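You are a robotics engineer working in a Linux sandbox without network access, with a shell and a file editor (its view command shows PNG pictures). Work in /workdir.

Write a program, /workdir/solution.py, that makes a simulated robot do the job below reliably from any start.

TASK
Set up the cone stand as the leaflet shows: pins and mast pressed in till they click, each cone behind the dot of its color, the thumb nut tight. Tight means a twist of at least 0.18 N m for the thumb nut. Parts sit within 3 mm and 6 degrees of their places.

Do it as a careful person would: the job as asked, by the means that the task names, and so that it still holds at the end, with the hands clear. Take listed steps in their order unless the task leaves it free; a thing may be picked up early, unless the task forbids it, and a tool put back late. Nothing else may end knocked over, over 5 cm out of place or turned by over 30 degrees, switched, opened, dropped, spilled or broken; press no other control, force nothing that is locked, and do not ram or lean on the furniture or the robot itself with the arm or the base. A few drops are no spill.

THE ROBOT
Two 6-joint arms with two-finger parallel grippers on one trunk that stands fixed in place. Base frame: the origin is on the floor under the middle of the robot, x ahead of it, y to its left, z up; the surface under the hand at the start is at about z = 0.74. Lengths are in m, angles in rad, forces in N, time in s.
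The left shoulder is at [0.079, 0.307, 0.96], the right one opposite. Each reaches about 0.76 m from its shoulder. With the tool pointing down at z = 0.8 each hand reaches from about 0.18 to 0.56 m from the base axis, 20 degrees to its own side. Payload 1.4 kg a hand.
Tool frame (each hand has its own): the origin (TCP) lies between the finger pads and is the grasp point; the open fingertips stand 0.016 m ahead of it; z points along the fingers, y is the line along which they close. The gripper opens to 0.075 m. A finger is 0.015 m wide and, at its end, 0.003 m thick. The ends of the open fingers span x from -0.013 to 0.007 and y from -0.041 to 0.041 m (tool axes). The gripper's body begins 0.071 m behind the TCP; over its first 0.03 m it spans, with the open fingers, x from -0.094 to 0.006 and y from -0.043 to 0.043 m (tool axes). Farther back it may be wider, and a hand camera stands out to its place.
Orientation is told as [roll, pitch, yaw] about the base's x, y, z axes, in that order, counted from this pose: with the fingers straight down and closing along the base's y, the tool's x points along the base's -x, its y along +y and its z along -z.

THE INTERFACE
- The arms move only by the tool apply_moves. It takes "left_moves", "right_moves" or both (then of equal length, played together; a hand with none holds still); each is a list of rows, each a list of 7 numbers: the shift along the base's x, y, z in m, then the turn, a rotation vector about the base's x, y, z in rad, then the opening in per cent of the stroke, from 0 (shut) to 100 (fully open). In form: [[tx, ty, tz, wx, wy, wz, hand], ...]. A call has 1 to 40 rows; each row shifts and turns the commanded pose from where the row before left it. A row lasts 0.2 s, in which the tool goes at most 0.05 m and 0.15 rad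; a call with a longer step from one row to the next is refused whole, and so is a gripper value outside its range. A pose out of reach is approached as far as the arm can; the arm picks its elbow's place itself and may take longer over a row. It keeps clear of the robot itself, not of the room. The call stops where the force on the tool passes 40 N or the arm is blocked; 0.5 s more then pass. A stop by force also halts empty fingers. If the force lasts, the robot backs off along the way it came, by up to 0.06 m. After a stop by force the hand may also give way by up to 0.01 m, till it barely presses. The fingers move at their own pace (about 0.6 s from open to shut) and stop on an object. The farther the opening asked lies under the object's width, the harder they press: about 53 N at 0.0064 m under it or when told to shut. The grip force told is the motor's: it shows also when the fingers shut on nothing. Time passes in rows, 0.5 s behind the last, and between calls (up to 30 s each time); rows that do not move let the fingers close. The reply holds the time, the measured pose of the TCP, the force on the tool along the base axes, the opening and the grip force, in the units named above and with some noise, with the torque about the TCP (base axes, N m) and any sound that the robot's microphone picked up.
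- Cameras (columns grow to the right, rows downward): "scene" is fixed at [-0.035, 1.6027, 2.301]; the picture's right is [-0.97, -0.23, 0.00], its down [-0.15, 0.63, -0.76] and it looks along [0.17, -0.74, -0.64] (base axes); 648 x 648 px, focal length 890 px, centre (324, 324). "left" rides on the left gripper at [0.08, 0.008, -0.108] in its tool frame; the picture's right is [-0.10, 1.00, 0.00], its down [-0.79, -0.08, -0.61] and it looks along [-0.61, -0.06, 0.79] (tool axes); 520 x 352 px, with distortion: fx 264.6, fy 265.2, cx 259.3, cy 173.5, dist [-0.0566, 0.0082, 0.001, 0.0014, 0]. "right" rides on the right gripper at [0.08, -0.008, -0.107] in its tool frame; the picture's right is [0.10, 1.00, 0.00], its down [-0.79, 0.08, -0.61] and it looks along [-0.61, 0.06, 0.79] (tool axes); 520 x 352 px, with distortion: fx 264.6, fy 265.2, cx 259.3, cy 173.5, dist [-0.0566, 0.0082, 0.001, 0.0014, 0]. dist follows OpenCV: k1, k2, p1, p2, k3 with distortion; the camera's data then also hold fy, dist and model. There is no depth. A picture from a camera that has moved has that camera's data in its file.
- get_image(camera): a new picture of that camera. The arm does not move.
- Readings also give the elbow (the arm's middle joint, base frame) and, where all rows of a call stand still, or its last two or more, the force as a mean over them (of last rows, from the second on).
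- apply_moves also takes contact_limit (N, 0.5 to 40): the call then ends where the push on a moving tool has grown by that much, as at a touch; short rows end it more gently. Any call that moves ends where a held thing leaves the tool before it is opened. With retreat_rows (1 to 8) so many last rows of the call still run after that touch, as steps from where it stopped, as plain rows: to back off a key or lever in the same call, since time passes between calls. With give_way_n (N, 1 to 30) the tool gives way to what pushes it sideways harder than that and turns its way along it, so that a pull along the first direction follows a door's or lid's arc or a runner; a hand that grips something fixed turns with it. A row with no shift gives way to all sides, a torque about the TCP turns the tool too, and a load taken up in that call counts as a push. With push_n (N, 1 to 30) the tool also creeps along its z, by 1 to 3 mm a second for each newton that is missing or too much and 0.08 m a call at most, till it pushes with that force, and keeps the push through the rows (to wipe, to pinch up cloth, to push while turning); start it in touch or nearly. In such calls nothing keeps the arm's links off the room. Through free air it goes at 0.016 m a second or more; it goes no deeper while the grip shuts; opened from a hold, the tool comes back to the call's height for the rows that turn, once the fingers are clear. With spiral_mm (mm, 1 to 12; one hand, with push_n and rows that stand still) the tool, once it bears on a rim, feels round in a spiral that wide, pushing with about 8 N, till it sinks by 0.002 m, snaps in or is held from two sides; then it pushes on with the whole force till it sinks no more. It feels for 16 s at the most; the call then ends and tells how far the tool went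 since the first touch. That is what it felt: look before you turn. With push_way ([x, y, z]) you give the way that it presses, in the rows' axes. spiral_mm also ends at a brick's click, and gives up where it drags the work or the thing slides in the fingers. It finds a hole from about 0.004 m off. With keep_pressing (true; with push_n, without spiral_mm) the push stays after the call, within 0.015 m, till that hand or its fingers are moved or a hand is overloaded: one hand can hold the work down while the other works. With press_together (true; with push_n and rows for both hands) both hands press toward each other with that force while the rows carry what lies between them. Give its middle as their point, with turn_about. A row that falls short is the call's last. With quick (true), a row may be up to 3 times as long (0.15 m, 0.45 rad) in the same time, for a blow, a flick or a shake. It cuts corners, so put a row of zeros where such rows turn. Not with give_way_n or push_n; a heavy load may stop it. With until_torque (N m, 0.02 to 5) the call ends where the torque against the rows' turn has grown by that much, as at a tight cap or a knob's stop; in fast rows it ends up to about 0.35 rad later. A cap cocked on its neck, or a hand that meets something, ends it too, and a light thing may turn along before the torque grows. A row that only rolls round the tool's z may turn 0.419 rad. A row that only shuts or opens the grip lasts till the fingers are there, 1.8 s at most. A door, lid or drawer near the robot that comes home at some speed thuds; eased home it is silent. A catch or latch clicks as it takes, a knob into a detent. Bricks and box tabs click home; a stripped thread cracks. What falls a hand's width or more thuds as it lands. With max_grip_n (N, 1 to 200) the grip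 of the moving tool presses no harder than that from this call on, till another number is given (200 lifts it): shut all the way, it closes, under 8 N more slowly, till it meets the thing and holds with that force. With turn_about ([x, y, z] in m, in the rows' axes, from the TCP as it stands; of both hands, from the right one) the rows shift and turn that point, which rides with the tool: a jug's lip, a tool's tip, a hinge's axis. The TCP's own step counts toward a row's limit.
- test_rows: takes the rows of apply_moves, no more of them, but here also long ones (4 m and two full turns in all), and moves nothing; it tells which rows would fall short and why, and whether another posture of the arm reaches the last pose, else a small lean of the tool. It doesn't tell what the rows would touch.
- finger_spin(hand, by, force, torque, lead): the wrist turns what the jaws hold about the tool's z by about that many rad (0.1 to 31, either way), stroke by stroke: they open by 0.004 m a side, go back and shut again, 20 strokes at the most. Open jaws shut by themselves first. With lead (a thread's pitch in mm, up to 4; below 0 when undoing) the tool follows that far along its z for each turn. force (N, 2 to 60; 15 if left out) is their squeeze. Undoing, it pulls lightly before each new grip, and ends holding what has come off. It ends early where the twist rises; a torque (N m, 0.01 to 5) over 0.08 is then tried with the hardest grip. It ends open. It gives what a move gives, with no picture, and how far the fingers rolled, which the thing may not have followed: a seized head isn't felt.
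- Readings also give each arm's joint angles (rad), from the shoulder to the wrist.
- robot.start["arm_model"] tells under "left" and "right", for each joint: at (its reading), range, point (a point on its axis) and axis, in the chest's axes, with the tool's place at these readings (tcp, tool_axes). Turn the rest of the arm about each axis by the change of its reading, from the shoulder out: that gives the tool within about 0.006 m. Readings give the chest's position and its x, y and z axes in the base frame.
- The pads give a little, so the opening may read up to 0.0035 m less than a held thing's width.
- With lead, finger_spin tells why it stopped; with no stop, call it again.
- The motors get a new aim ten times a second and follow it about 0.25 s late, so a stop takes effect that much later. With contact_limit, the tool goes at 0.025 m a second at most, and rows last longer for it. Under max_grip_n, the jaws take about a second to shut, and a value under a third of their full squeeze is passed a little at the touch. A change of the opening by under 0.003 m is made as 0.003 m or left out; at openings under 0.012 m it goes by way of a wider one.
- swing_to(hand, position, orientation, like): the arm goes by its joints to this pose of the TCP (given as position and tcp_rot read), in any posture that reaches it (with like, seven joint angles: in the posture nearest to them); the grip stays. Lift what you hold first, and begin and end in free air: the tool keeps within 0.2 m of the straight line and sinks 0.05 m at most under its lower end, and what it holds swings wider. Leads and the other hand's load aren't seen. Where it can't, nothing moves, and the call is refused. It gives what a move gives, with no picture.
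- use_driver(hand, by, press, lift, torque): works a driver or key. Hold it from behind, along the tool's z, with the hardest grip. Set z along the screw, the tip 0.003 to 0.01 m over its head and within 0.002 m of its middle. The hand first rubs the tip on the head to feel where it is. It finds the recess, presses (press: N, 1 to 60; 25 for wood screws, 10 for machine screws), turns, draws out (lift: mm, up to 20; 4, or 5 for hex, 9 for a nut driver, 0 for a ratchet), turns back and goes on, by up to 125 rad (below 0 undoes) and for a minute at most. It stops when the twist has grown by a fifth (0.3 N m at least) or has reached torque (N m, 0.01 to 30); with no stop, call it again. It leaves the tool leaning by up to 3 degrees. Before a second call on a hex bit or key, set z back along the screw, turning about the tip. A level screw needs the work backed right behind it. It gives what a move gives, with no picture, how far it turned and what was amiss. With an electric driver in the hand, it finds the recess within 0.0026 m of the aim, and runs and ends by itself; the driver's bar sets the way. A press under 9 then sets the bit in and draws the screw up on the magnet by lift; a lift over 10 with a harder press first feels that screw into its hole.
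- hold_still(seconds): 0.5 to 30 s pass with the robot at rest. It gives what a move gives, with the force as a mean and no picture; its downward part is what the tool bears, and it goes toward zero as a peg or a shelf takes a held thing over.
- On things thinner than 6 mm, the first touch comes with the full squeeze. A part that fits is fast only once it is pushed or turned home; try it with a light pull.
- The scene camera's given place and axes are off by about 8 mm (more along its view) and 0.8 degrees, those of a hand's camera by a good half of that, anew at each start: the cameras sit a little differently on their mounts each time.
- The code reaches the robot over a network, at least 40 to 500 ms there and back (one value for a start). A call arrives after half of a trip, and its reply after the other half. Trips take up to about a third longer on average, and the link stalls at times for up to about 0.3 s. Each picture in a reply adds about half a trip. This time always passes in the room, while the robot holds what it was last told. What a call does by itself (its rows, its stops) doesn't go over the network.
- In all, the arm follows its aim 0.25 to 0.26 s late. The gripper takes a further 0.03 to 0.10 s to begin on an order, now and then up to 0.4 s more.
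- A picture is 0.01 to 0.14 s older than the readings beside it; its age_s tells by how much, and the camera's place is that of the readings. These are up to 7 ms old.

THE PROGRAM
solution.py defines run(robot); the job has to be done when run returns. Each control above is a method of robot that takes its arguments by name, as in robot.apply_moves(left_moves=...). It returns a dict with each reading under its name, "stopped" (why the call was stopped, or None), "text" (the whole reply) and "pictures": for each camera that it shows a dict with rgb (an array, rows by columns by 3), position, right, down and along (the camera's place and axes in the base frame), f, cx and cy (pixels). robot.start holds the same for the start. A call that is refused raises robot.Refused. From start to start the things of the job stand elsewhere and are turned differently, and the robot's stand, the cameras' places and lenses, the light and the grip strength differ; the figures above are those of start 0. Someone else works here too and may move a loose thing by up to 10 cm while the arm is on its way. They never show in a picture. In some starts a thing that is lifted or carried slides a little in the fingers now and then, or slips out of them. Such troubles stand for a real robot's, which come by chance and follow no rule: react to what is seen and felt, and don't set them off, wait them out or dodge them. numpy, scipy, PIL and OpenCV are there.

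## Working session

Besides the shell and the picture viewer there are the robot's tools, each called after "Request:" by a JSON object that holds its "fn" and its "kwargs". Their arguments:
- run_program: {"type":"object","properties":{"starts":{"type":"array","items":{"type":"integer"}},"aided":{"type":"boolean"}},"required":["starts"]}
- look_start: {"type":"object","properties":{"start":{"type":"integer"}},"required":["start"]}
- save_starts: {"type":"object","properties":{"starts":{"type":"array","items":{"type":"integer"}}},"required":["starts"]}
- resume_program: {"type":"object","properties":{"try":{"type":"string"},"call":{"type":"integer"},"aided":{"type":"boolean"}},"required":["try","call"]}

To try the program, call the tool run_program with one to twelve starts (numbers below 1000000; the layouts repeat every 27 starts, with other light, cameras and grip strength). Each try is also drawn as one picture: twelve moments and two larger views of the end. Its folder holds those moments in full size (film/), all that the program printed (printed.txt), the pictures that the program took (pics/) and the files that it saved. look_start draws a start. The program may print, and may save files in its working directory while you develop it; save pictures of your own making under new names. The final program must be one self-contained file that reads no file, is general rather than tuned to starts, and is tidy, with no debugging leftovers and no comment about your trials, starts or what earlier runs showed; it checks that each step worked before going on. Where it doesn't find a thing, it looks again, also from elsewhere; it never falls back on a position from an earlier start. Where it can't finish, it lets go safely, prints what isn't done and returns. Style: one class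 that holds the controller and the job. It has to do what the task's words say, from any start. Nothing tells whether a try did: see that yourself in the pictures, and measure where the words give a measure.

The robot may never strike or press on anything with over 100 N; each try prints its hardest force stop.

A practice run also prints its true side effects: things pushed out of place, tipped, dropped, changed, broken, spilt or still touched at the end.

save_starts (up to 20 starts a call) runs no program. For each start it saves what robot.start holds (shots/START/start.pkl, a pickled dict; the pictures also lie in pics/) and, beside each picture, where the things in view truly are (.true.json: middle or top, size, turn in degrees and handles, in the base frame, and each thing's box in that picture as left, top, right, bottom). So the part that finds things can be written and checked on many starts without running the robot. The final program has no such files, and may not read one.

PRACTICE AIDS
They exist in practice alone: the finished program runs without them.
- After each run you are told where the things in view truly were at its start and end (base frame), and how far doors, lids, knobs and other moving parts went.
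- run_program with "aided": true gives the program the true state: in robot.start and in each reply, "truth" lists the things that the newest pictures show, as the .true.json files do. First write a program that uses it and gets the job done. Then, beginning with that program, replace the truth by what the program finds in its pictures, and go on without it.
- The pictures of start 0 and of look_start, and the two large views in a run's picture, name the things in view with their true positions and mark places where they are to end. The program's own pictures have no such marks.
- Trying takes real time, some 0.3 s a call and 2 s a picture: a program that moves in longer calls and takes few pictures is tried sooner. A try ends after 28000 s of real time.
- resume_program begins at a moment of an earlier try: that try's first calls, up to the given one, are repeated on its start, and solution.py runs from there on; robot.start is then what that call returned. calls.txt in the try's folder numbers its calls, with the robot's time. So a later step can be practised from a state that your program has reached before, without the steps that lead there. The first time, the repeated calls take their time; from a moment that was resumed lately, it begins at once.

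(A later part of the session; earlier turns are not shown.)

Request:
{"fn": "run_program", "kwargs": {"starts": [290,291,292,293,294,295,296,297,298,299,300,301]}}

```text
start 290: the program ran to its end; ended at 1374 s after 803 calls; force stops 0; side effects: none; picture: runs/047_start290/film.png
truly, at the start (base frame, m): cone stand base middle [0.56, -0.027, 0.762], turned -90.0 degrees; cone holder middle [0.358, 0.296, 0.759], turned -176.0 degrees; yellow thread cone middle [0.615, -0.42, 0.791], turned -94.0 degrees; cone holder middle [0.43, 0.487, 0.755], turned -83.0 degrees; green thread cone middle [0.525, -0.232, 0.791], turned 24.0 degrees; cone holder middle [0.461, 0.18, 0.763], turned 38.0 degrees; red thread cone middle [0.516, -0.403, 0.791], turned -94.0 degrees; cone holder middle [0.38, 0.009, 0.755], turned -8.0 degrees; blue thread cone middle [0.626, -0.27, 0.791], turned -139.0 degrees; thread guide bar middle [0.449, -0.394, 0.756], turned 86.0 degrees; spool pin middle [0.536, 0.375, 0.793], turned -90.0 degrees; spool pin middle [0.536, 0.315, 0.793], turned -90.0 degrees; spool pin middle [0.536, 0.255, 0.793], turned -90.0 degrees; spool pin middle [0.536, 0.195, 0.793], turned -90.0 degrees; square mast middle [0.616, 0.315, 0.843], turned -90.0 degrees; cone stand thread parts board middle [0.535, -0.344, 0.744], turned -94.0 degrees
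truly, at the end (base frame, m): cone stand base middle [0.414, -0.032, 0.762], turned -91.0 degrees; cone holder middle [0.398, -0.068, 0.776], turned 124.0 degrees; yellow thread cone middle [0.402, 0.076, 0.807], turned -30.0 degrees; cone holder middle [0.4, 0.076, 0.776], turned -145.0 degrees; green thread cone middle [0.4, 0.004, 0.807], turned 84.0 degrees; red thread cone middle [0.398, -0.069, 0.807], turned -128.0 degrees; cone holder middle [0.399, 0.004, 0.776], turned -36.0 degrees; blue thread cone middle [0.397, -0.14, 0.807], turned -87.0 degrees; thread guide bar middle [0.457, -0.033, 0.931], turned -90.0 degrees; square mast middle [0.457, -0.032, 0.856], turned -91.0 degrees; thumb nut middle [0.457, -0.032, 0.947], turned 1.0 degrees; cone stand thread parts board middle [0.535, -0.344, 0.744], turned -94.0 degrees; cone stand pin parts board middle [0.516, 0.285, 0.759], turned -90.0 degrees
The cone stand is set up.

start 291: the program ran to its end; ended at 1453 s after 823 calls; force stops 0; side effects: cs blue is still touched; picture: runs/047_start291/film.png
truly, at the start (base frame, m): cone stand base middle [0.502, 0.076, 0.762], turned -85.0 degrees; cone holder middle [0.34, 0.176, 0.755], turned -177.0 degrees; yellow thread cone middle [0.557, -0.328, 0.791], turned -93.0 degrees; cone holder middle [0.601, 0.607, 0.755], turned 99.0 degrees; green thread cone middle [0.474, -0.179, 0.791], turned -93.0 degrees; cone holder middle [0.367, -0.023, 0.755], turned -102.0 degrees; red thread cone middle [0.458, -0.313, 0.791], turned -93.0 degrees; cone holder middle [0.598, 0.507, 0.763], turned 43.0 degrees; blue thread cone middle [0.575, -0.147, 0.791], turned -39.0 degrees; thread guide bar middle [0.416, -0.237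, 0.756], turned -179.0 degrees; spool pin middle [0.486, 0.475, 0.793], turned -90.0 degrees; spool pin middle [0.486, 0.415, 0.793], turned -90.0 degrees; spool pin middle [0.486, 0.355, 0.793], turned -90.0 degrees; spool pin middle [0.486, 0.295, 0.793], turned -90.0 degrees; square mast middle [0.566, 0.415, 0.843], turned -90.0 degrees; thumb nut middle [0.561, 0.315, 0.755], turned -90.0 degrees
truly, at the end (base frame, m): cone stand base middle [0.406, 0.077, 0.762], turned -85.0 degrees; cone holder middle [0.4, -0.032, 0.776], turned 169.0 degrees; yellow thread cone middle [0.381, 0.183, 0.807], turned -49.0 degrees; cone holder middle [0.381, 0.184, 0.776], turned 41.0 degrees; green thread cone middle [0.388, 0.111, 0.807], turned -49.0 degrees; cone holder middle [0.394, 0.039, 0.776], turned -104.0 degrees; red thread cone middle [0.395, 0.038, 0.807], turned -13.0 degrees; cone holder middle [0.387, 0.112, 0.776], turned 40.0 degrees; blue thread cone middle [0.221, -0.447, 1.025], turned 90.0 degrees; thread guide bar middle [0.416, -0.237, 0.756], turned -179.0 degrees; spool pin middle [0.381, 0.183, 0.79], turned -131.0 degrees; spool pin middle [0.387, 0.111, 0.79], turned -115.0 degrees; spool pin middle [0.4, -0.032, 0.79], turned -130.0 degrees; square mast middle [0.566, 0.415, 0.843], turned -90.0 degrees; thumb nut middle [0.561, 0.315, 0.755], turned -90.0 degrees; cone stand pin parts board middle [0.466, 0.385, 0.759], turned -90.0 degrees
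Trouble: the holder has been moved.
Trouble: the cone has left the fingers.
Trouble: the cone has been moved.
Trouble: there is no room to take the cone that way.
Trouble: the cone does not show in the fingers.
Trouble: a pose is out of the right arm's reach.
Trouble: there is no place to put the cone down.
Trouble: there is no place to put the cone down.
Trouble: there is no place to put the cone down.
Trouble: there is no place to put the cone down.
Trouble: there is no place to put the cone down.
Trouble: there is no place to put the cone down.
Trouble: there is no place to put the cone down.
Trouble: there is no place to put the cone down.
Trouble: there is no place to put the cone down.
Trouble: there is no place to put the cone down.
Giving up: a step keeps failing.
Trouble: there is no place to put the cone down.
Trouble: there is no place to put the cone down.
Trouble: there is no place to put the cone down.
Trouble: there is no place to put the cone down.
Trouble: there is no place to put the cone down.
Trouble: there is no place to put the cone down.
Trouble: there is no place to put the cone down.
Trouble: there is no place to put the cone down.
Trouble: there is no place to put the cone down.
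Trouble: there is no place to put the cone down.
Trouble: there is no place to put the cone down.
Trouble: there is no place to put the cone down.
The hands could not be cleared.
Not fitted: cone, mast, bar, nut

start 292: the program ran to its end; ended at 1412 s after 785 calls; force stops 2, the hardest at 40 N; side effects: none; picture: runs/047_start292/film.png
truly, at the start (base frame, m): cone stand base middle [0.392, -0.076, 0.762], turned -89.0 degrees; cone holder middle [0.21, 0.184, 0.759], turned -90.0 degrees; yellow thread cone middle [0.487, -0.449, 0.791], turned -83.0 degrees; cone holder middle [0.321, 0.31, 0.763], turned 105.0 degrees; green thread cone middle [0.378, -0.302, 0.791], turned 7.0 degrees; cone holder middle [0.333, 0.142, 0.763], turned 5.0 degrees; red thread cone middle [0.387, -0.452, 0.791], turned -83.0 degrees; cone holder middle [0.259, 0.037, 0.755], turned -150.0 degrees; blue thread cone middle [0.477, -0.329, 0.791], turned -83.0 degrees; thread guide bar middle [0.222, -0.339, 0.748], turned -92.0 degrees; spool pin middle [0.386, 0.325, 0.793], turned -90.0 degrees; spool pin middle [0.386, 0.265, 0.793], turned -90.0 degrees; spool pin middle [0.386, 0.205, 0.793], turned -90.0 degrees; spool pin middle [0.386, 0.145, 0.793], turned -90.0 degrees; square mast middle [0.466, 0.265, 0.843], turned -90.0 degrees; thumb nut middle [0.461, 0.165, 0.755], turned -90.0 degrees
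truly, at the end (base frame, m): cone stand base middle [0.393, -0.076, 0.762], turned -89.0 degrees; yellow thread cone middle [0.375, 0.031, 0.807], turned -67.0 degrees; green thread cone middle [0.376, -0.042, 0.807], turned 85.0 degrees; red thread cone middle [0.376, -0.114, 0.807], turned 14.0 degrees; cone holder middle [0.378, -0.185, 0.776], turned 149.0 degrees; blue thread cone middle [0.378, -0.185, 0.807], turned -141.0 degrees; thread guide bar middle [0.435, -0.076, 0.931], turned 91.0 degrees; square mast middle [0.436, -0.076, 0.856], turned -179.0 degrees; thumb nut middle [0.436, -0.076, 0.947], turned -138.0 degrees; cone stand thread parts board middle [0.394, -0.39, 0.744], turned -83.0 degrees; cone stand pin parts board middle [0.366, 0.235, 0.759], turned -90.0 degrees
Trouble: the cone has been moved.
The cone stand is set up.

start 293: the program ran to its end; ended at 1579 s after 804 calls; force stops 0; side effects: none; picture: runs/047_start293/film.png
truly, at the start (base frame, m): cone stand base middle [0.515, 0.015, 0.762], turned -96.0 degrees; cone holder middle [0.63, 0.219, 0.755], turned 168.0 degrees; yellow thread cone middle [0.58, -0.333, 0.791], turned -64.0 degrees; cone holder middle [0.364, 0.489, 0.76], turned -49.0 degrees; green thread cone middle [0.471, -0.217, 0.791], turned -89.0 degrees; cone holder middle [0.593, 0.417, 0.763], turned 85.0 degrees; red thread cone middle [0.465, -0.352, 0.791], turned -89.0 degrees; cone holder middle [0.409, 0.279, 0.763], turned 103.0 degrees; blue thread cone middle [0.556, -0.221, 0.791], turned -80.0 degrees; thread guide bar middle [0.348, -0.27, 0.756], turned -68.0 degrees; spool pin middle [0.486, 0.425, 0.793], turned -90.0 degrees; spool pin middle [0.486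, 0.365, 0.793], turned -90.0 degrees; spool pin middle [0.486, 0.305, 0.793], turned -90.0 degrees; spool pin middle [0.486, 0.245, 0.793], turned -90.0 degrees; square mast middle [0.566, 0.365, 0.843], turned -90.0 degrees; thumb nut middle [0.561, 0.265, 0.755], turned -90.0 degrees
truly, at the end (base frame, m): cone stand base middle [0.409, 0.018, 0.762], turned -96.0 degrees; yellow thread cone middle [0.406, 0.127, 0.807], turned -12.0 degrees; green thread cone middle [0.398, 0.056, 0.807], turned -67.0 degrees; cone holder middle [0.383, -0.088, 0.776], turned 46.0 degrees; red thread cone middle [0.391, -0.017, 0.807], turned -7.0 degrees; blue thread cone middle [0.383, -0.089, 0.807], turned -13.0 degrees; thread guide bar middle [0.452, 0.014, 0.931], turned 84.0 degrees; square mast middle [0.452, 0.014, 0.856], turned 174.0 degrees; thumb nut middle [0.452, 0.014, 0.947], turned -135.0 degrees; cone stand pin parts board middle [0.466, 0.335, 0.759], turned -90.0 degrees; cone stand thread parts board middle [0.478, -0.292, 0.744], turned -89.0 degrees
Trouble: the right arm was stopped (stopped in row 4 (right hand): the held thing left the tool; the commanded pose is now the measured one).
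Trouble: the cone has left the fingers.
The cone stand is set up.

start 294: the program ran to its end; ended at 1381 s after 779 calls; force stops 0; side effects: none; picture: runs/047_start294/film.png
truly, at the start (base frame, m): cone stand base middle [0.404, -0.032, 0.762], turned -95.0 degrees; cone holder middle [0.506, 0.459, 0.755], turned -117.0 degrees; yellow thread cone middle [0.466, -0.429, 0.791], turned -94.0 degrees; cone holder middle [0.259, 0.028, 0.755], turned -32.0 degrees; green thread cone middle [0.386, -0.278, 0.791], turned -94.0 degrees; cone holder middle [0.293, 0.208, 0.763], turned 139.0 degrees; red thread cone middle [0.366, -0.412, 0.791], turned -94.0 degrees; cone holder middle [0.233, -0.139, 0.755], turned 111.0 degrees; blue thread cone middle [0.479, -0.309, 0.791], turned -94.0 degrees; thread guide bar middle [0.286, -0.346, 0.756], turned -94.0 degrees; spool pin middle [0.386, 0.375, 0.793], turned -90.0 degrees; spool pin middle [0.386, 0.315, 0.793], turned -90.0 degrees; spool pin middle [0.386, 0.255, 0.793], turned -90.0 degrees; spool pin middle [0.386, 0.195, 0.793], turned -90.0 degrees; square mast middle [0.466, 0.315, 0.843], turned -90.0 degrees; thumb nut middle [0.469, 0.228, 0.755], turned -121.0 degrees
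truly, at the end (base frame, m): cone stand base middle [0.404, -0.032, 0.762], turned -95.0 degrees; cone holder middle [0.399, 0.077, 0.776], turned -154.0 degrees; yellow thread cone middle [0.399, 0.078, 0.807], turned -34.0 degrees; cone holder middle [0.379, -0.138, 0.776], turned -50.0 degrees; green thread cone middle [0.393, 0.005, 0.807], turned -21.0 degrees; cone holder middle [0.392, 0.005, 0.776], turned 104.0 degrees; red thread cone middle [0.385, -0.066, 0.807], turned -1.0 degrees; cone holder middle [0.385, -0.066, 0.776], turned 147.0 degrees; blue thread cone middle [0.379, -0.139, 0.807], turned -26.0 degrees; thread guide bar middle [0.447, -0.036, 0.931], turned 85.0 degrees; spool pin middle [0.385, -0.066, 0.79], turned -154.0 degrees; spool pin middle [0.379, -0.138, 0.79], turned -125.0 degrees; square mast middle [0.447, -0.036, 0.856], turned -94.0 degrees; thumb nut middle [0.447, -0.036, 0.947], turned -147.0 degrees; cone stand thread parts board middle [0.386, -0.353, 0.744], turned -94.0 degrees; cone stand pin parts board middle [0.366, 0.285, 0.759], turned -90.0 degrees
The cone stand is set up.

start 295: the program ran to its end; ended at 1574 s after 808 calls; force stops 0; side effects: none; picture: runs/047_start295/film.png
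truly, at the start (base frame, m): cone stand base middle [0.47, -0.085, 0.762], turned -90.0 degrees; cone holder middle [0.367, 0.352, 0.763], turned 108.0 degrees; yellow thread cone middle [0.507, -0.458, 0.791], turned -83.0 degrees; cone holder middle [0.662, 0.247, 0.755], turned -37.0 degrees; green thread cone middle [0.401, -0.324, 0.791], turned -83.0 degrees; cone holder middle [0.351, 0.031, 0.755], turned 26.0 degrees; red thread cone middle [0.407, -0.459, 0.791], turned -83.0 degrees; cone holder middle [0.331, -0.17, 0.755], turned 175.0 degrees; blue thread cone middle [0.499, -0.338, 0.791], turned -83.0 degrees; thread guide bar middle [0.316, -0.409, 0.756], turned -83.0 degrees; spool pin middle [0.427, 0.335, 0.793], turned -91.0 degrees; spool pin middle [0.426, 0.275, 0.793], turned -91.0 degrees; spool pin middle [0.424, 0.215, 0.793], turned -91.0 degrees; spool pin middle [0.423, 0.155, 0.793], turned -91.0 degrees; square mast middle [0.506, 0.273, 0.843], turned -91.0 degrees; thumb nut middle [0.484, 0.159, 0.755], turned -15.0 degrees
truly, at the end (base frame, m): cone stand base middle [0.39, -0.087, 0.762], turned -91.0 degrees; cone holder middle [0.375, -0.051, 0.776], turned 30.0 degrees; cone holder middle [0.374, -0.123, 0.776], turned -114.0 degrees; green thread cone middle [0.375, -0.052, 0.807], turned -11.0 degrees; red thread cone middle [0.375, -0.124, 0.807], turned -119.0 degrees; cone holder middle [0.373, -0.195, 0.776], turned 132.0 degrees; blue thread cone middle [0.374, -0.195, 0.807], turned -12.0 degrees; thread guide bar middle [0.433, -0.088, 0.931], turned 89.0 degrees; square mast middle [0.433, -0.088, 0.856], turned 179.0 degrees; thumb nut middle [0.433, -0.088, 0.947], turned -60.0 degrees; cone stand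 thread parts board middle [0.415, -0.398, 0.744], turned -83.0 degrees; cone stand pin parts board middle [0.405, 0.245, 0.759], turned -91.0 degrees
The cone stand is set up.

start 296: the program ran to its end; ended at 1415 s after 808 calls; force stops 0; side effects: none; picture: runs/047_start296/film.png
truly, at the start (base frame, m): cone stand base middle [0.416, -0.029, 0.762], turned -86.0 degrees; cone holder middle [0.244, 0.189, 0.763], turned 82.0 degrees; yellow thread cone middle [0.438, -0.412, 0.791], turned -91.0 degrees; cone holder middle [0.223, 0.291, 0.761], turned 114.0 degrees; green thread cone middle [0.34, -0.258, 0.791], turned 18.0 degrees; cone holder middle [0.276, -0.098, 0.755], turned 79.0 degrees; red thread cone middle [0.339, -0.4, 0.791], turned -91.0 degrees; cone holder middle [0.266, -0.009, 0.755], turned 145.0 degrees; blue thread cone middle [0.447, -0.243, 0.791], turned -116.0 degrees; thread guide bar middle [0.215, -0.273, 0.755], turned -84.0 degrees; spool pin middle [0.383, 0.385, 0.793], turned -87.0 degrees; spool pin middle [0.386, 0.325, 0.793], turned -87.0 degrees; spool pin middle [0.39, 0.265, 0.793], turned -87.0 degrees; spool pin middle [0.393, 0.205, 0.793], turned -87.0 degrees; square mast middle [0.466, 0.33, 0.843], turned -87.0 degrees; thumb nut middle [0.467, 0.23, 0.755], turned -87.0 degrees
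truly, at the end (base frame, m): cone stand base middle [0.416, -0.029, 0.762], turned -86.0 degrees; cone holder middle [0.398, 0.005, 0.776], turned 147.0 degrees; yellow thread cone middle [0.394, 0.077, 0.807], turned -26.0 degrees; green thread cone middle [0.399, 0.004, 0.807], turned 84.0 degrees; red thread cone middle [0.403, -0.067, 0.807], turned 1.0 degrees; cone holder middle [0.393, 0.078, 0.776], turned 174.0 degrees; blue thread cone middle [0.408, -0.14, 0.807], turned -53.0 degrees; thread guide bar middle [0.459, -0.026, 0.931], turned -86.0 degrees; square mast middle [0.459, -0.026, 0.856], turned -177.0 degrees; thumb nut middle [0.459, -0.026, 0.947], turned -117.0 degrees; cone stand thread parts board middle [0.355, -0.34, 0.744], turned -91.0 degrees; cone stand pin parts board middle [0.368, 0.294, 0.759], turned -87.0 degrees
Trouble: the bar does not show in the fingers.
The cone stand is set up.

start 297: the program ran to its end; ended at 1560 s after 823 calls; force stops 0; side effects: none; picture: runs/047_start297/film.png
truly, at the start (base frame, m): cone stand base middle [0.456, -0.08, 0.762], turned -90.0 degrees; cone holder middle [0.365, 0.287, 0.763], turned -61.0 degrees; yellow thread cone middle [0.487, -0.445, 0.791], turned -176.0 degrees; cone holder middle [0.308, -0.07, 0.755], turned 138.0 degrees; green thread cone middle [0.391, -0.284, 0.791], turned -74.0 degrees; cone holder middle [0.366, 0.202, 0.763], turned 81.0 degrees; red thread cone middle [0.401, -0.452, 0.791], turned -87.0 degrees; cone holder middle [0.272, 0.222, 0.762], turned 167.0 degrees; blue thread cone middle [0.483, -0.317, 0.791], turned 115.0 degrees; thread guide bar middle [0.304, -0.442, 0.756], turned 95.0 degrees; spool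 pin middle [0.426, 0.324, 0.793], turned -86.0 degrees; spool pin middle [0.43, 0.264, 0.793], turned -86.0 degrees; spool pin middle [0.434, 0.204, 0.793], turned -86.0 degrees; spool pin middle [0.438, 0.145, 0.793], turned -86.0 degrees; square mast middle [0.509, 0.27, 0.843], turned -86.0 degrees; thumb nut middle [0.511, 0.17, 0.755], turned -86.0 degrees
truly, at the end (base frame, m): cone stand base middle [0.385, -0.084, 0.762], turned -90.0 degrees; cone holder middle [0.371, 0.025, 0.776], turned -79.0 degrees; yellow thread cone middle [0.372, 0.024, 0.807], turned -114.0 degrees; cone holder middle [0.369, -0.192, 0.776], turned 35.0 degrees; green thread cone middle [0.371, -0.048, 0.807], turned -2.0 degrees; cone holder middle [0.37, -0.12, 0.776], turned 37.0 degrees; red thread cone middle [0.371, -0.12, 0.807], turned 16.0 degrees; cone holder middle [0.37, -0.047, 0.776], turned -171.0 degrees; blue thread cone middle [0.368, -0.192, 0.807], turned -173.0 degrees; thread guide bar middle [0.428, -0.084, 0.931], turned -88.0 degrees; spool pin middle [0.37, -0.048, 0.79], turned -137.0 degrees; spool pin middle [0.369, -0.12, 0.79], turned -136.0 degrees; spool pin middle [0.37, 0.024, 0.79], turned -115.0 degrees; spool pin middle [0.369, -0.192, 0.79], turned -121.0 degrees; square mast middle [0.428, -0.084, 0.856], turned -90.0 degrees; thumb nut middle [0.428, -0.084, 0.947], turned -123.0 degrees
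The cone stand is set up.

start 298: the program ran to its end; ended at 1782 s after 876 calls; force stops 0; side effects: none; picture: runs/047_start298/film.png
truly, at the start (base frame, m): cone stand base middle [0.493, -0.142, 0.762], turned -87.0 degrees; cone holder middle [0.348, 0.267, 0.763], turned 160.0 degrees; yellow thread cone middle [0.57, -0.498, 0.791], turned 94.0 degrees; cone holder middle [0.628, 0.099, 0.759], turned -57.0 degrees; green thread cone middle [0.464, -0.377, 0.791], turned -89.0 degrees; cone holder middle [0.447, 0.268, 0.763], turned -83.0 degrees; red thread cone middle [0.455, -0.512, 0.791], turned -89.0 degrees; cone holder middle [0.358, 0.037, 0.761], turned -32.0 degrees; blue thread cone middle [0.546, -0.377, 0.791], turned -3.0 degrees; thread guide bar middle [0.37, -0.453, 0.756], turned -89.0 degrees; spool pin middle [0.499, 0.268, 0.793], turned -92.0 degrees; spool pin middle [0.497, 0.208, 0.793], turned -92.0 degrees; spool pin middle [0.494, 0.148, 0.793], turned -92.0 degrees; spool pin middle [0.492, 0.088, 0.793], turned -92.0 degrees; square mast middle [0.577, 0.205, 0.843], turned -92.0 degrees; thumb nut middle [0.568, 0.105, 0.755], turned -92.0 degrees
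truly, at the end (base frame, m): cone stand base middle [0.351, -0.147, 0.762], turned -87.0 degrees; yellow thread cone middle [0.329, -0.04, 0.807], turned 155.0 degrees; cone holder middle [0.338, -0.184, 0.776], turned -111.0 degrees; red thread cone middle [0.337, -0.185, 0.807], turned 20.0 degrees; blue thread cone middle [0.342, -0.258, 0.807], turned -48.0 degrees; thread guide bar middle [0.394, -0.145, 0.931], turned 93.0 degrees; square mast middle [0.394, -0.145, 0.856], turned -176.0 degrees; thumb nut middle [0.394, -0.145, 0.947], turned -133.0 degrees; cone stand thread parts board middle [0.47, -0.452, 0.744], turned -89.0 degrees
The cone stand is set up.

start 299: the program ran to its end; ended at 1374 s after 775 calls; force stops 0; side effects: none; picture: runs/047_start299/film.png
truly, at the start (base frame, m): cone stand base middle [0.432, 0.064, 0.762], turned -84.0 degrees; cone holder middle [0.332, 0.592, 0.755], turned 134.0 degrees; yellow thread cone middle [0.521, -0.329, 0.791], turned -73.0 degrees; cone holder middle [0.467, 0.537, 0.76], turned -71.0 degrees; green thread cone middle [0.411, -0.17, 0.791], turned -90.0 degrees; cone holder middle [0.286, 0.162, 0.755], turned -144.0 degrees; red thread cone middle [0.401, -0.305, 0.791], turned -90.0 degrees; cone holder middle [0.375, 0.323, 0.763], turned -14.0 degrees; blue thread cone middle [0.489, -0.147, 0.791], turned -118.0 degrees; thread guide bar middle [0.275, -0.132, 0.755], turned -81.0 degrees; spool pin middle [0.436, 0.475, 0.793], turned -90.0 degrees; spool pin middle [0.436, 0.415, 0.793], turned -90.0 degrees; spool pin middle [0.436, 0.355, 0.793], turned -90.0 degrees; spool pin middle [0.436, 0.295, 0.793], turned -90.0 degrees; square mast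 middle [0.516, 0.415, 0.843], turned -90.0 degrees; thumb nut middle [0.511, 0.315, 0.755], turned -90.0 degrees
truly, at the end (base frame, m): cone stand base middle [0.432, 0.064, 0.762], turned -84.0 degrees; cone holder middle [0.405, 0.169, 0.776], turned 67.0 degrees; yellow thread cone middle [0.405, 0.17, 0.807], turned -53.0 degrees; green thread cone middle [0.412, 0.099, 0.807], turned -30.0 degrees; cone holder middle [0.428, -0.046, 0.776], turned -165.0 degrees; red thread cone middle [0.422, 0.026, 0.807], turned -26.0 degrees; cone holder middle [0.421, 0.027, 0.776], turned -86.0 degrees; blue thread cone middle [0.429, -0.045, 0.807], turned -67.0 degrees; thread guide bar middle [0.475, 0.069, 0.931], turned -83.0 degrees; square mast middle [0.475, 0.069, 0.856], turned -83.0 degrees; thumb nut middle [0.475, 0.069, 0.947], turned -140.0 degrees; cone stand pin parts board middle [0.416, 0.385, 0.759], turned -90.0 degrees; cone stand thread parts board middle [0.416, -0.245, 0.744], turned -90.0 degrees
Trouble: the cone has been moved.
The cone stand is set up.

start 300: the program ran to its end; ended at 1318 s after 764 calls; force stops 0; side effects: none; picture: runs/047_start300/film.png
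truly, at the start (base frame, m): cone stand base middle [0.406, -0.08, 0.762], turned -90.0 degrees; cone holder middle [0.299, 0.412, 0.76], turned 101.0 degrees; yellow thread cone middle [0.44, -0.485, 0.791], turned 39.0 degrees; cone holder middle [0.378, 0.391, 0.761], turned -92.0 degrees; green thread cone middle [0.372, -0.339, 0.791], turned -20.0 degrees; cone holder middle [0.26, 0.312, 0.763], turned -64.0 degrees; red thread cone middle [0.35, -0.456, 0.791], turned -90.0 degrees; cone holder middle [0.242, -0.029, 0.755], turned -20.0 degrees; blue thread cone middle [0.461, -0.333, 0.791], turned -23.0 degrees; thread guide bar middle [0.328, -0.249, 0.752], turned -180.0 degrees; spool pin middle [0.41, 0.333, 0.793], turned -99.0 degrees; spool pin middle [0.401, 0.273, 0.793], turned -99.0 degrees; spool pin middle [0.392, 0.214, 0.793], turned -99.0 degrees; spool pin middle [0.383, 0.155, 0.793], turned -99.0 degrees; square mast middle [0.48, 0.261, 0.843], turned -99.0 degrees; thumb nut middle [0.474, 0.145, 0.755], turned 129.0 degrees
truly, at the end (base frame, m): cone stand base middle [0.406, -0.08, 0.762], turned -90.0 degrees; cone holder middle [0.39, -0.116, 0.776], turned -36.0 degrees; yellow thread cone middle [0.392, 0.028, 0.807], turned 118.0 degrees; cone holder middle [0.391, 0.028, 0.776], turned -171.0 degrees; green thread cone middle [0.391, -0.044, 0.807], turned 67.0 degrees; cone holder middle [0.39, -0.044, 0.776], turned -153.0 degrees; red thread cone middle [0.39, -0.116, 0.807], turned -105.0 degrees; cone holder middle [0.39, -0.188, 0.776], turned -93.0 degrees; blue thread cone middle [0.389, -0.188, 0.807], turned 55.0 degrees; thread guide bar middle [0.449, -0.08, 0.931], turned -87.0 degrees; square mast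 middle [0.449, -0.08, 0.856], turned -180.0 degrees; cone stand thread parts board middle [0.365, -0.396, 0.744], turned -90.0 degrees; cone stand pin parts board middle [0.377, 0.246, 0.759], turned -98.0 degrees
The cone stand is set up.

start 301: the program ran to its end; ended at 1469 s after 837 calls; force stops 1, the hardest at 40 N; side effects: none; picture: runs/047_start301/film.png
truly, at the start (base frame, m): cone stand base middle [0.404, 0.06, 0.762], turned -88.0 degrees; cone holder middle [0.225, 0.417, 0.762], turned 111.0 degrees; yellow thread cone middle [0.485, -0.32, 0.791], turned -89.0 degrees; cone holder middle [0.263, 0.011, 0.755], turned -118.0 degrees; green thread cone middle [0.394, -0.166, 0.791], turned 23.0 degrees; cone holder middle [0.21, 0.331, 0.759], turned -92.0 degrees; red thread cone middle [0.385, -0.312, 0.791], turned -89.0 degrees; cone holder middle [0.289, 0.602, 0.755], turned -48.0 degrees; blue thread cone middle [0.476, -0.186, 0.791], turned 6.0 degrees; thread guide bar middle [0.293, -0.321, 0.756], turned 98.0 degrees; spool pin middle [0.386, 0.475, 0.793], turned -90.0 degrees; spool pin middle [0.386, 0.415, 0.793], turned -90.0 degrees; spool pin middle [0.386, 0.355, 0.793], turned -90.0 degrees; spool pin middle [0.386, 0.295, 0.793], turned -90.0 degrees; square mast middle [0.466, 0.415, 0.843], turned -90.0 degrees; thumb nut middle [0.461, 0.315, 0.755], turned -90.0 degrees
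truly, at the end (base frame, m): cone stand base middle [0.404, 0.06, 0.762], turned -88.0 degrees; cone holder middle [0.387, 0.096, 0.776], turned 104.0 degrees; yellow thread cone middle [0.385, 0.168, 0.807], turned -41.0 degrees; cone holder middle [0.392, -0.048, 0.776], turned -160.0 degrees; green thread cone middle [0.388, 0.097, 0.807], turned 71.0 degrees; cone holder middle [0.39, 0.024, 0.776], turned -134.0 degrees; red thread cone middle [0.39, 0.024, 0.807], turned -10.0 degrees; cone holder middle [0.384, 0.168, 0.776], turned -123.0 degrees; blue thread cone middle [0.393, -0.048, 0.807], turned 69.0 degrees; thread guide bar middle [0.447, 0.062, 0.931], turned -88.0 degrees; square mast middle [0.447, 0.062, 0.856], turned -88.0 degrees; thumb nut middle [0.447, 0.062, 0.947], turned -120.0 degrees; cone stand pin parts board middle [0.366, 0.385, 0.759], turned -90.0 degrees; cone stand thread parts board middle [0.399, -0.252, 0.744], turned -89.0 degrees; doll quilt middle [0.591, -0.482, 0.759], its own corners [[0.567, -0.525, 0.741], [0.502, -0.471, 0.741], [0.722, -0.483, 0.741], [0.674, -0.597, 0.741]], 26% lying open
The cone stand is set up.
```

```bash
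cd /workdir && cat pm.py && ls runs/047_start291 runs/047_start291/film | head -40; ls runs/047_start291/pics | wc -l
```

```text
import sys,glob,cv2,numpy as np
# pm.py RUN first last cols scale [x0 y0 x1 y1]
run,a,b,cols,sc=sys.argv[1],int(sys.argv[2]),int(sys.argv[3]),int(sys.argv[4]),float(sys.argv[5])
crop=list(map(int,sys.argv[6:10]))
fs=sorted((int(f.split('/')[-1].split('_')[0]),f) for f in glob.glob(f'runs/{run}/pics/*.png') if 'scene' not in f)
fs=fs[a:] if a<0 else [x for x in fs if a<=x[0]<=b]
ims=[]
for n,f in fs:
    im=cv2.imread(f)
    if crop: im=im[crop[1]:crop[3],crop[0]:crop[2]]
    im=cv2.resize(im,None,fx=sc,fy=sc,interpolation=cv2.INTER_CUBIC);cv2.putText(im,f.split('/')[-1][:-4],(4,16),0,0.55,(0,255,255),2);ims.append(im)
while len(ims)%cols: ims.append(ims[0]*0)
cv2.imwrite(sys.argv[10] if len(sys.argv)>10 else 'v/a.png',np.vstack([np.hstack(ims[k:k+cols]) for k in range(0,len(ims),cols)]));print([n for n,f in fs])
runs/047_start291:
calls.txt
film
film.png
pics
printed.txt
solution.py

runs/047_start291/film:
00_0s.png
01_42s.png
02_105s.png
03_159s.png
04_228s.png
05_358s.png
06_492s.png
07_754s.png
08_888s.png
09_1047s.png
10_1295s.png
11_1453s.png
528
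```

View /workdir/runs/047_start291/film.png

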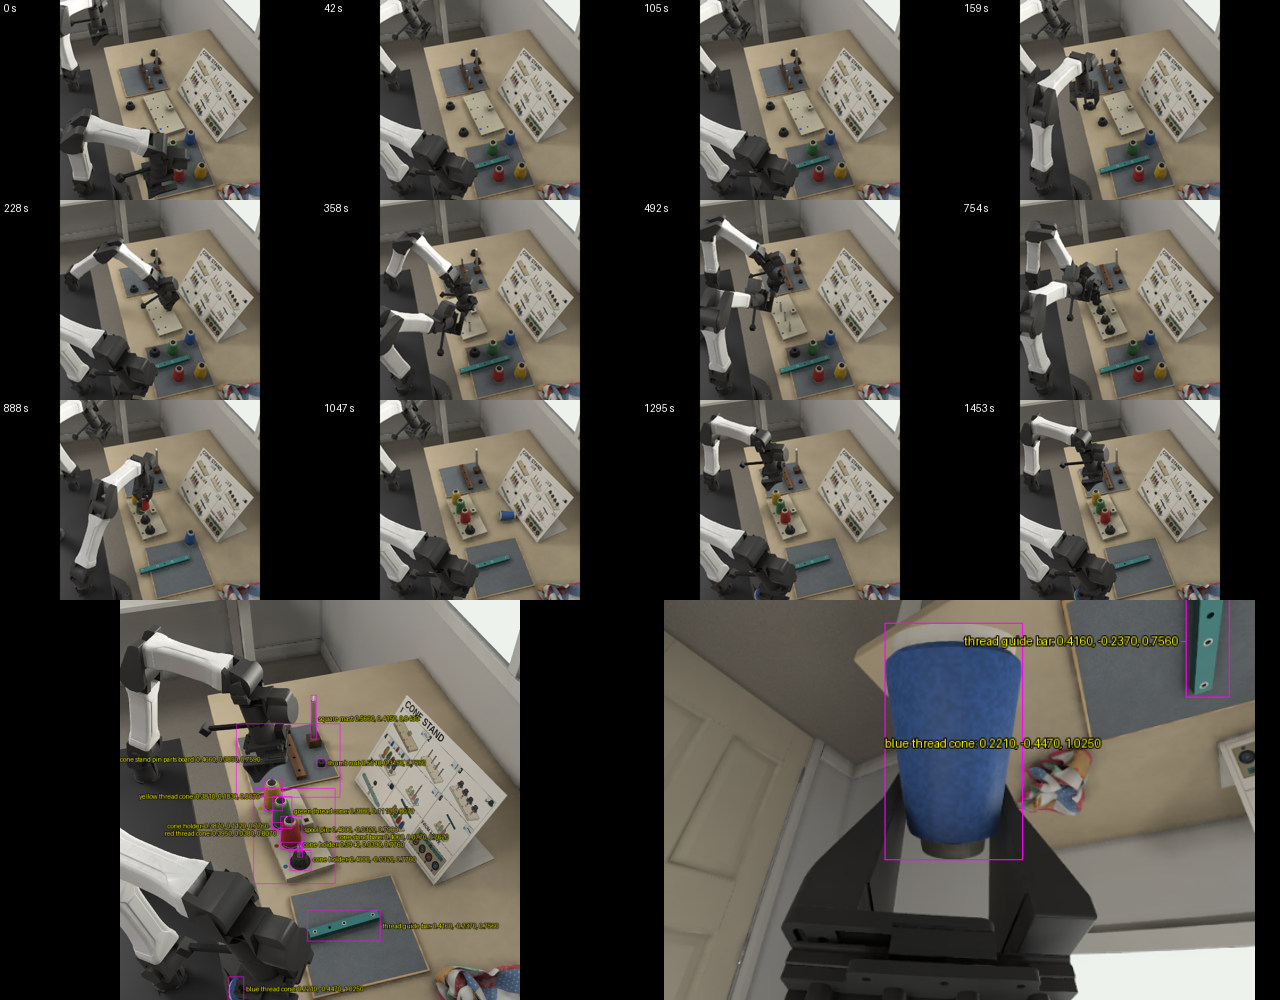

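```bash
cd /workdir && tail -150 runs/047_start291/calls.txt | awk '{printf "%s:%s:%s ", $1,$2,substr($4,1,3)}'; echo; ls runs/047_start291/pics | grep png | tail -32 | tr '\n' ' '; python3 pm.py 047_start291 -16 0 4 0.75
```

```text
674:1174.9:get 675:1176.0:app 676:1177.0:app 677:1180.0:app 678:1181.4:app 679:1181.5:get 680:1184.4:app 681:1192.8:app 682:1197.1:app 683:1197.2:get 684:1197.4:get 685:1199.4:app 686:1200.2:app 687:1203.9:app 688:1204.9:app 689:1209.6:app 690:1213.1:app 691:1213.2:get 692:1216.7:app 693:1222.9:app 694:1227.3:app 695:1227.6:get 696:1227.8:get 697:1230.1:app 698:1230.9:app 699:1234.5:app 700:1235.5:app 701:1240.6:app 702:1243.9:app 703:1244.0:get 704:1245.6:app 705:1246.4:app 706:1249.7:app 707:1250.7:app 708:1254.1:app 709:1254.2:get 710:1255.6:app 711:1256.5:app 712:1259.8:app 713:1260.8:app 714:1264.3:app 715:1264.4:get 716:1265.9:app 717:1266.8:app 718:1270.3:app 719:1271.3:app 720:1274.5:app 721:1274.7:get 722:1276.3:app 723:1277.1:app 724:1280.6:app 725:1281.6:app 726:1285.0:app 727:1285.1:get 728:1286.7:app 729:1287.6:app 730:1290.9:app 731:1291.9:app 732:1295.3:app 733:1295.5:get 734:1297.0:app 735:1297.9:app 736:1301.3:app 737:1302.4:app 738:1305.7:app 739:1305.8:get 740:1307.4:app 741:1308.2:app 742:1311.5:app 743:1312.5:app 744:1315.9:app 745:1316.0:get 746:1317.6:app 747:1318.4:app 748:1322.0:app 749:1323.0:app 750:1326.5:app 751:1326.6:get 752:1328.3:app 753:1329.5:app 754:1332.8:app 755:1333.8:app 756:1337.1:app 757:1337.2:get 758:1339.2:app 759:1340.0:app 760:1343.3:app 761:1344.3:app 762:1347.6:app 763:1347.7:get 764:1349.6:app 765:1350.4:app 766:1354.1:app 767:1356.3:app 768:1359.8:app 769:1359.9:get 770:1361.5:app 771:1362.5:app 772:1365.9:app 773:1366.9:app 774:1370.4:app 775:1370.5:get 776:1372.1:app 777:1372.9:app 778:1376.2:app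 779:1377.1:app 780:1380.4:app 781:1380.5:get 782:1382.3:app 783:1383.2:app 784:1386.6:app 785:1387.7:app 786:1390.9:app 787:1391.0:get 788:1392.6:app 789:1393.5:app 790:1397.0:app 791:1398.1:app 792:1401.6:app 793:1401.7:get 794:1403.2:app 795:1404.0:app 796:1407.4:app 797:1408.5:app 798:1412.0:app 799:1412.1:get 800:1413.7:app 801:1414.6:app 802:1418.1:app 803:1419.1:app 804:1422.6:app 805:1422.7:get 806:1424.3:app 807:1425.2:app 808:1428.7:app 809:1429.7:app 810:1433.0:app 811:1433.1:get 812:1434.6:app 813:1435.4:app 814:1438.7:app 815:1439.7:app 816:1443.0:app 817:1443.0:get 818:1444.6:app 819:1445.4:app 820:1448.7:app 821:1449.7:app 822:1453.2:app 823:1453.3:get 
717_right.png 723_right.png 726_right.png 728_right.png 730_right.png 735_right.png 739_left.png 740_right.png 747_left.png 752_left.png 753_right.png 760_left.png 766_left.png 772_left.png 778_left.png 784_left.png 791_left.png 797_left.png 803_left.png 809_left.png 815_left.png 821_left.png 827_left.png 834_left.png 840_left.png 846_left.png 852_left.png 858_left.png 864_left.png 870_left.png 877_left.png 883_left.png [791, 797, 803, 809, 815, 821, 827, 834, 840, 846, 852, 858, 864, 870, 877, 883]
```

View /workdir/v/a.png

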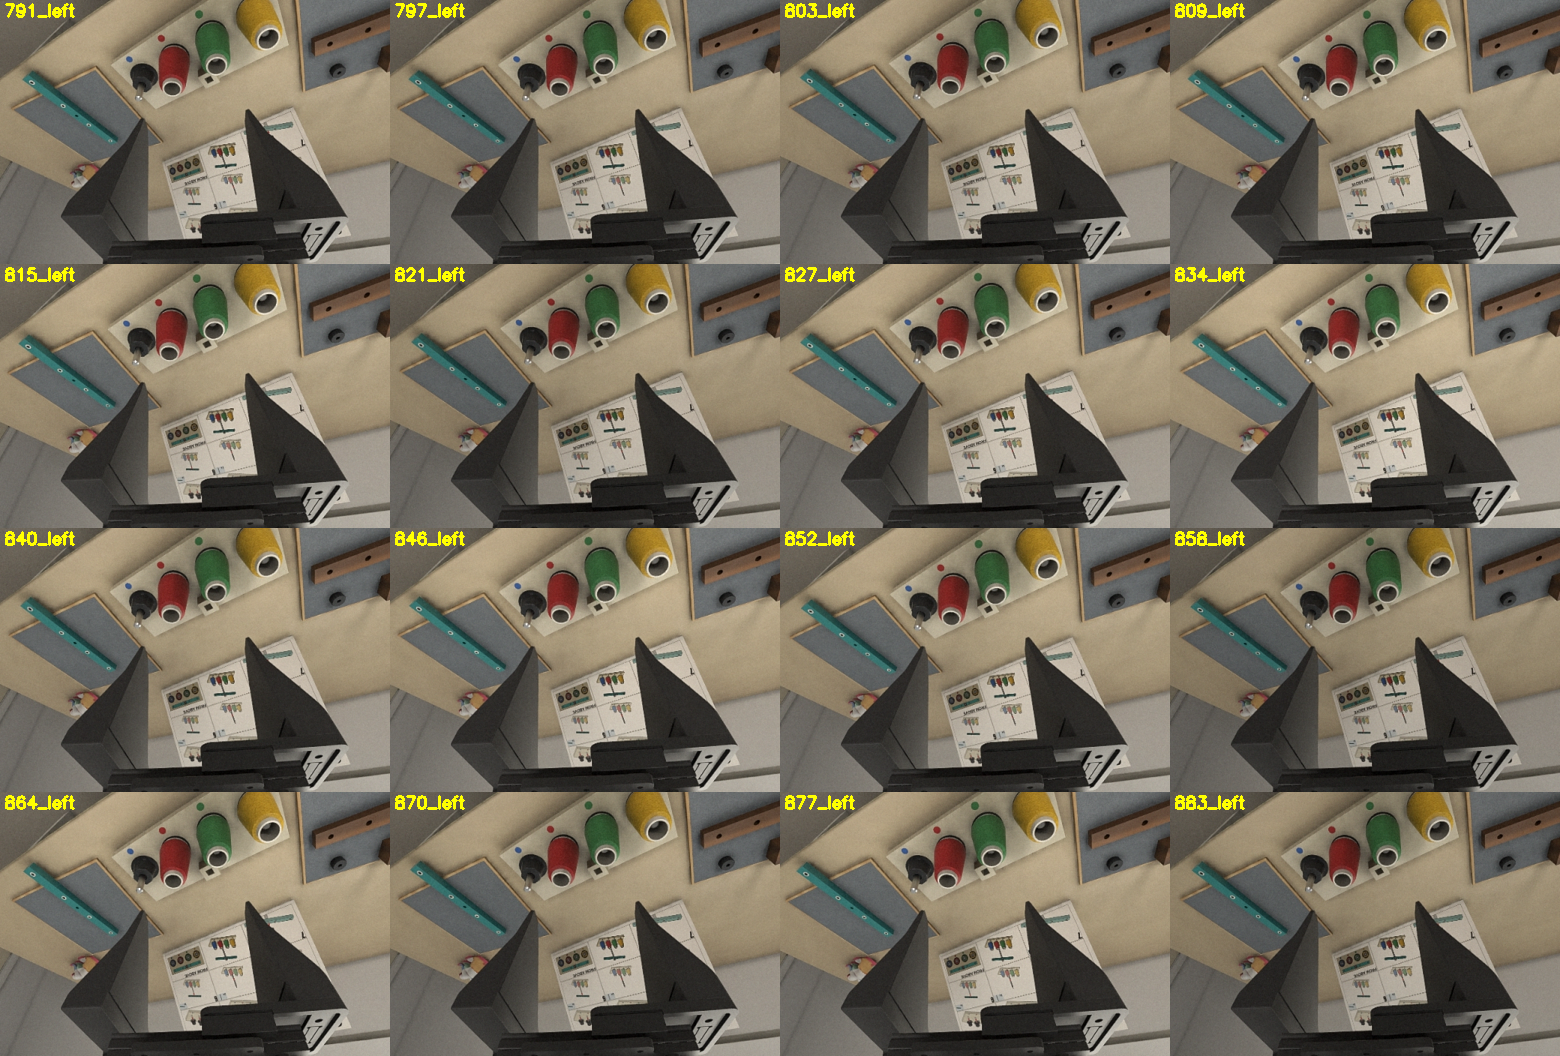

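```bash
cd /workdir && python3 pm.py 047_start291 690 756 4 0.72
```

```text
[691, 693, 698, 701, 703, 705, 710, 712, 714, 717, 723, 726, 728, 730, 735, 739, 740, 747, 752, 753]
```

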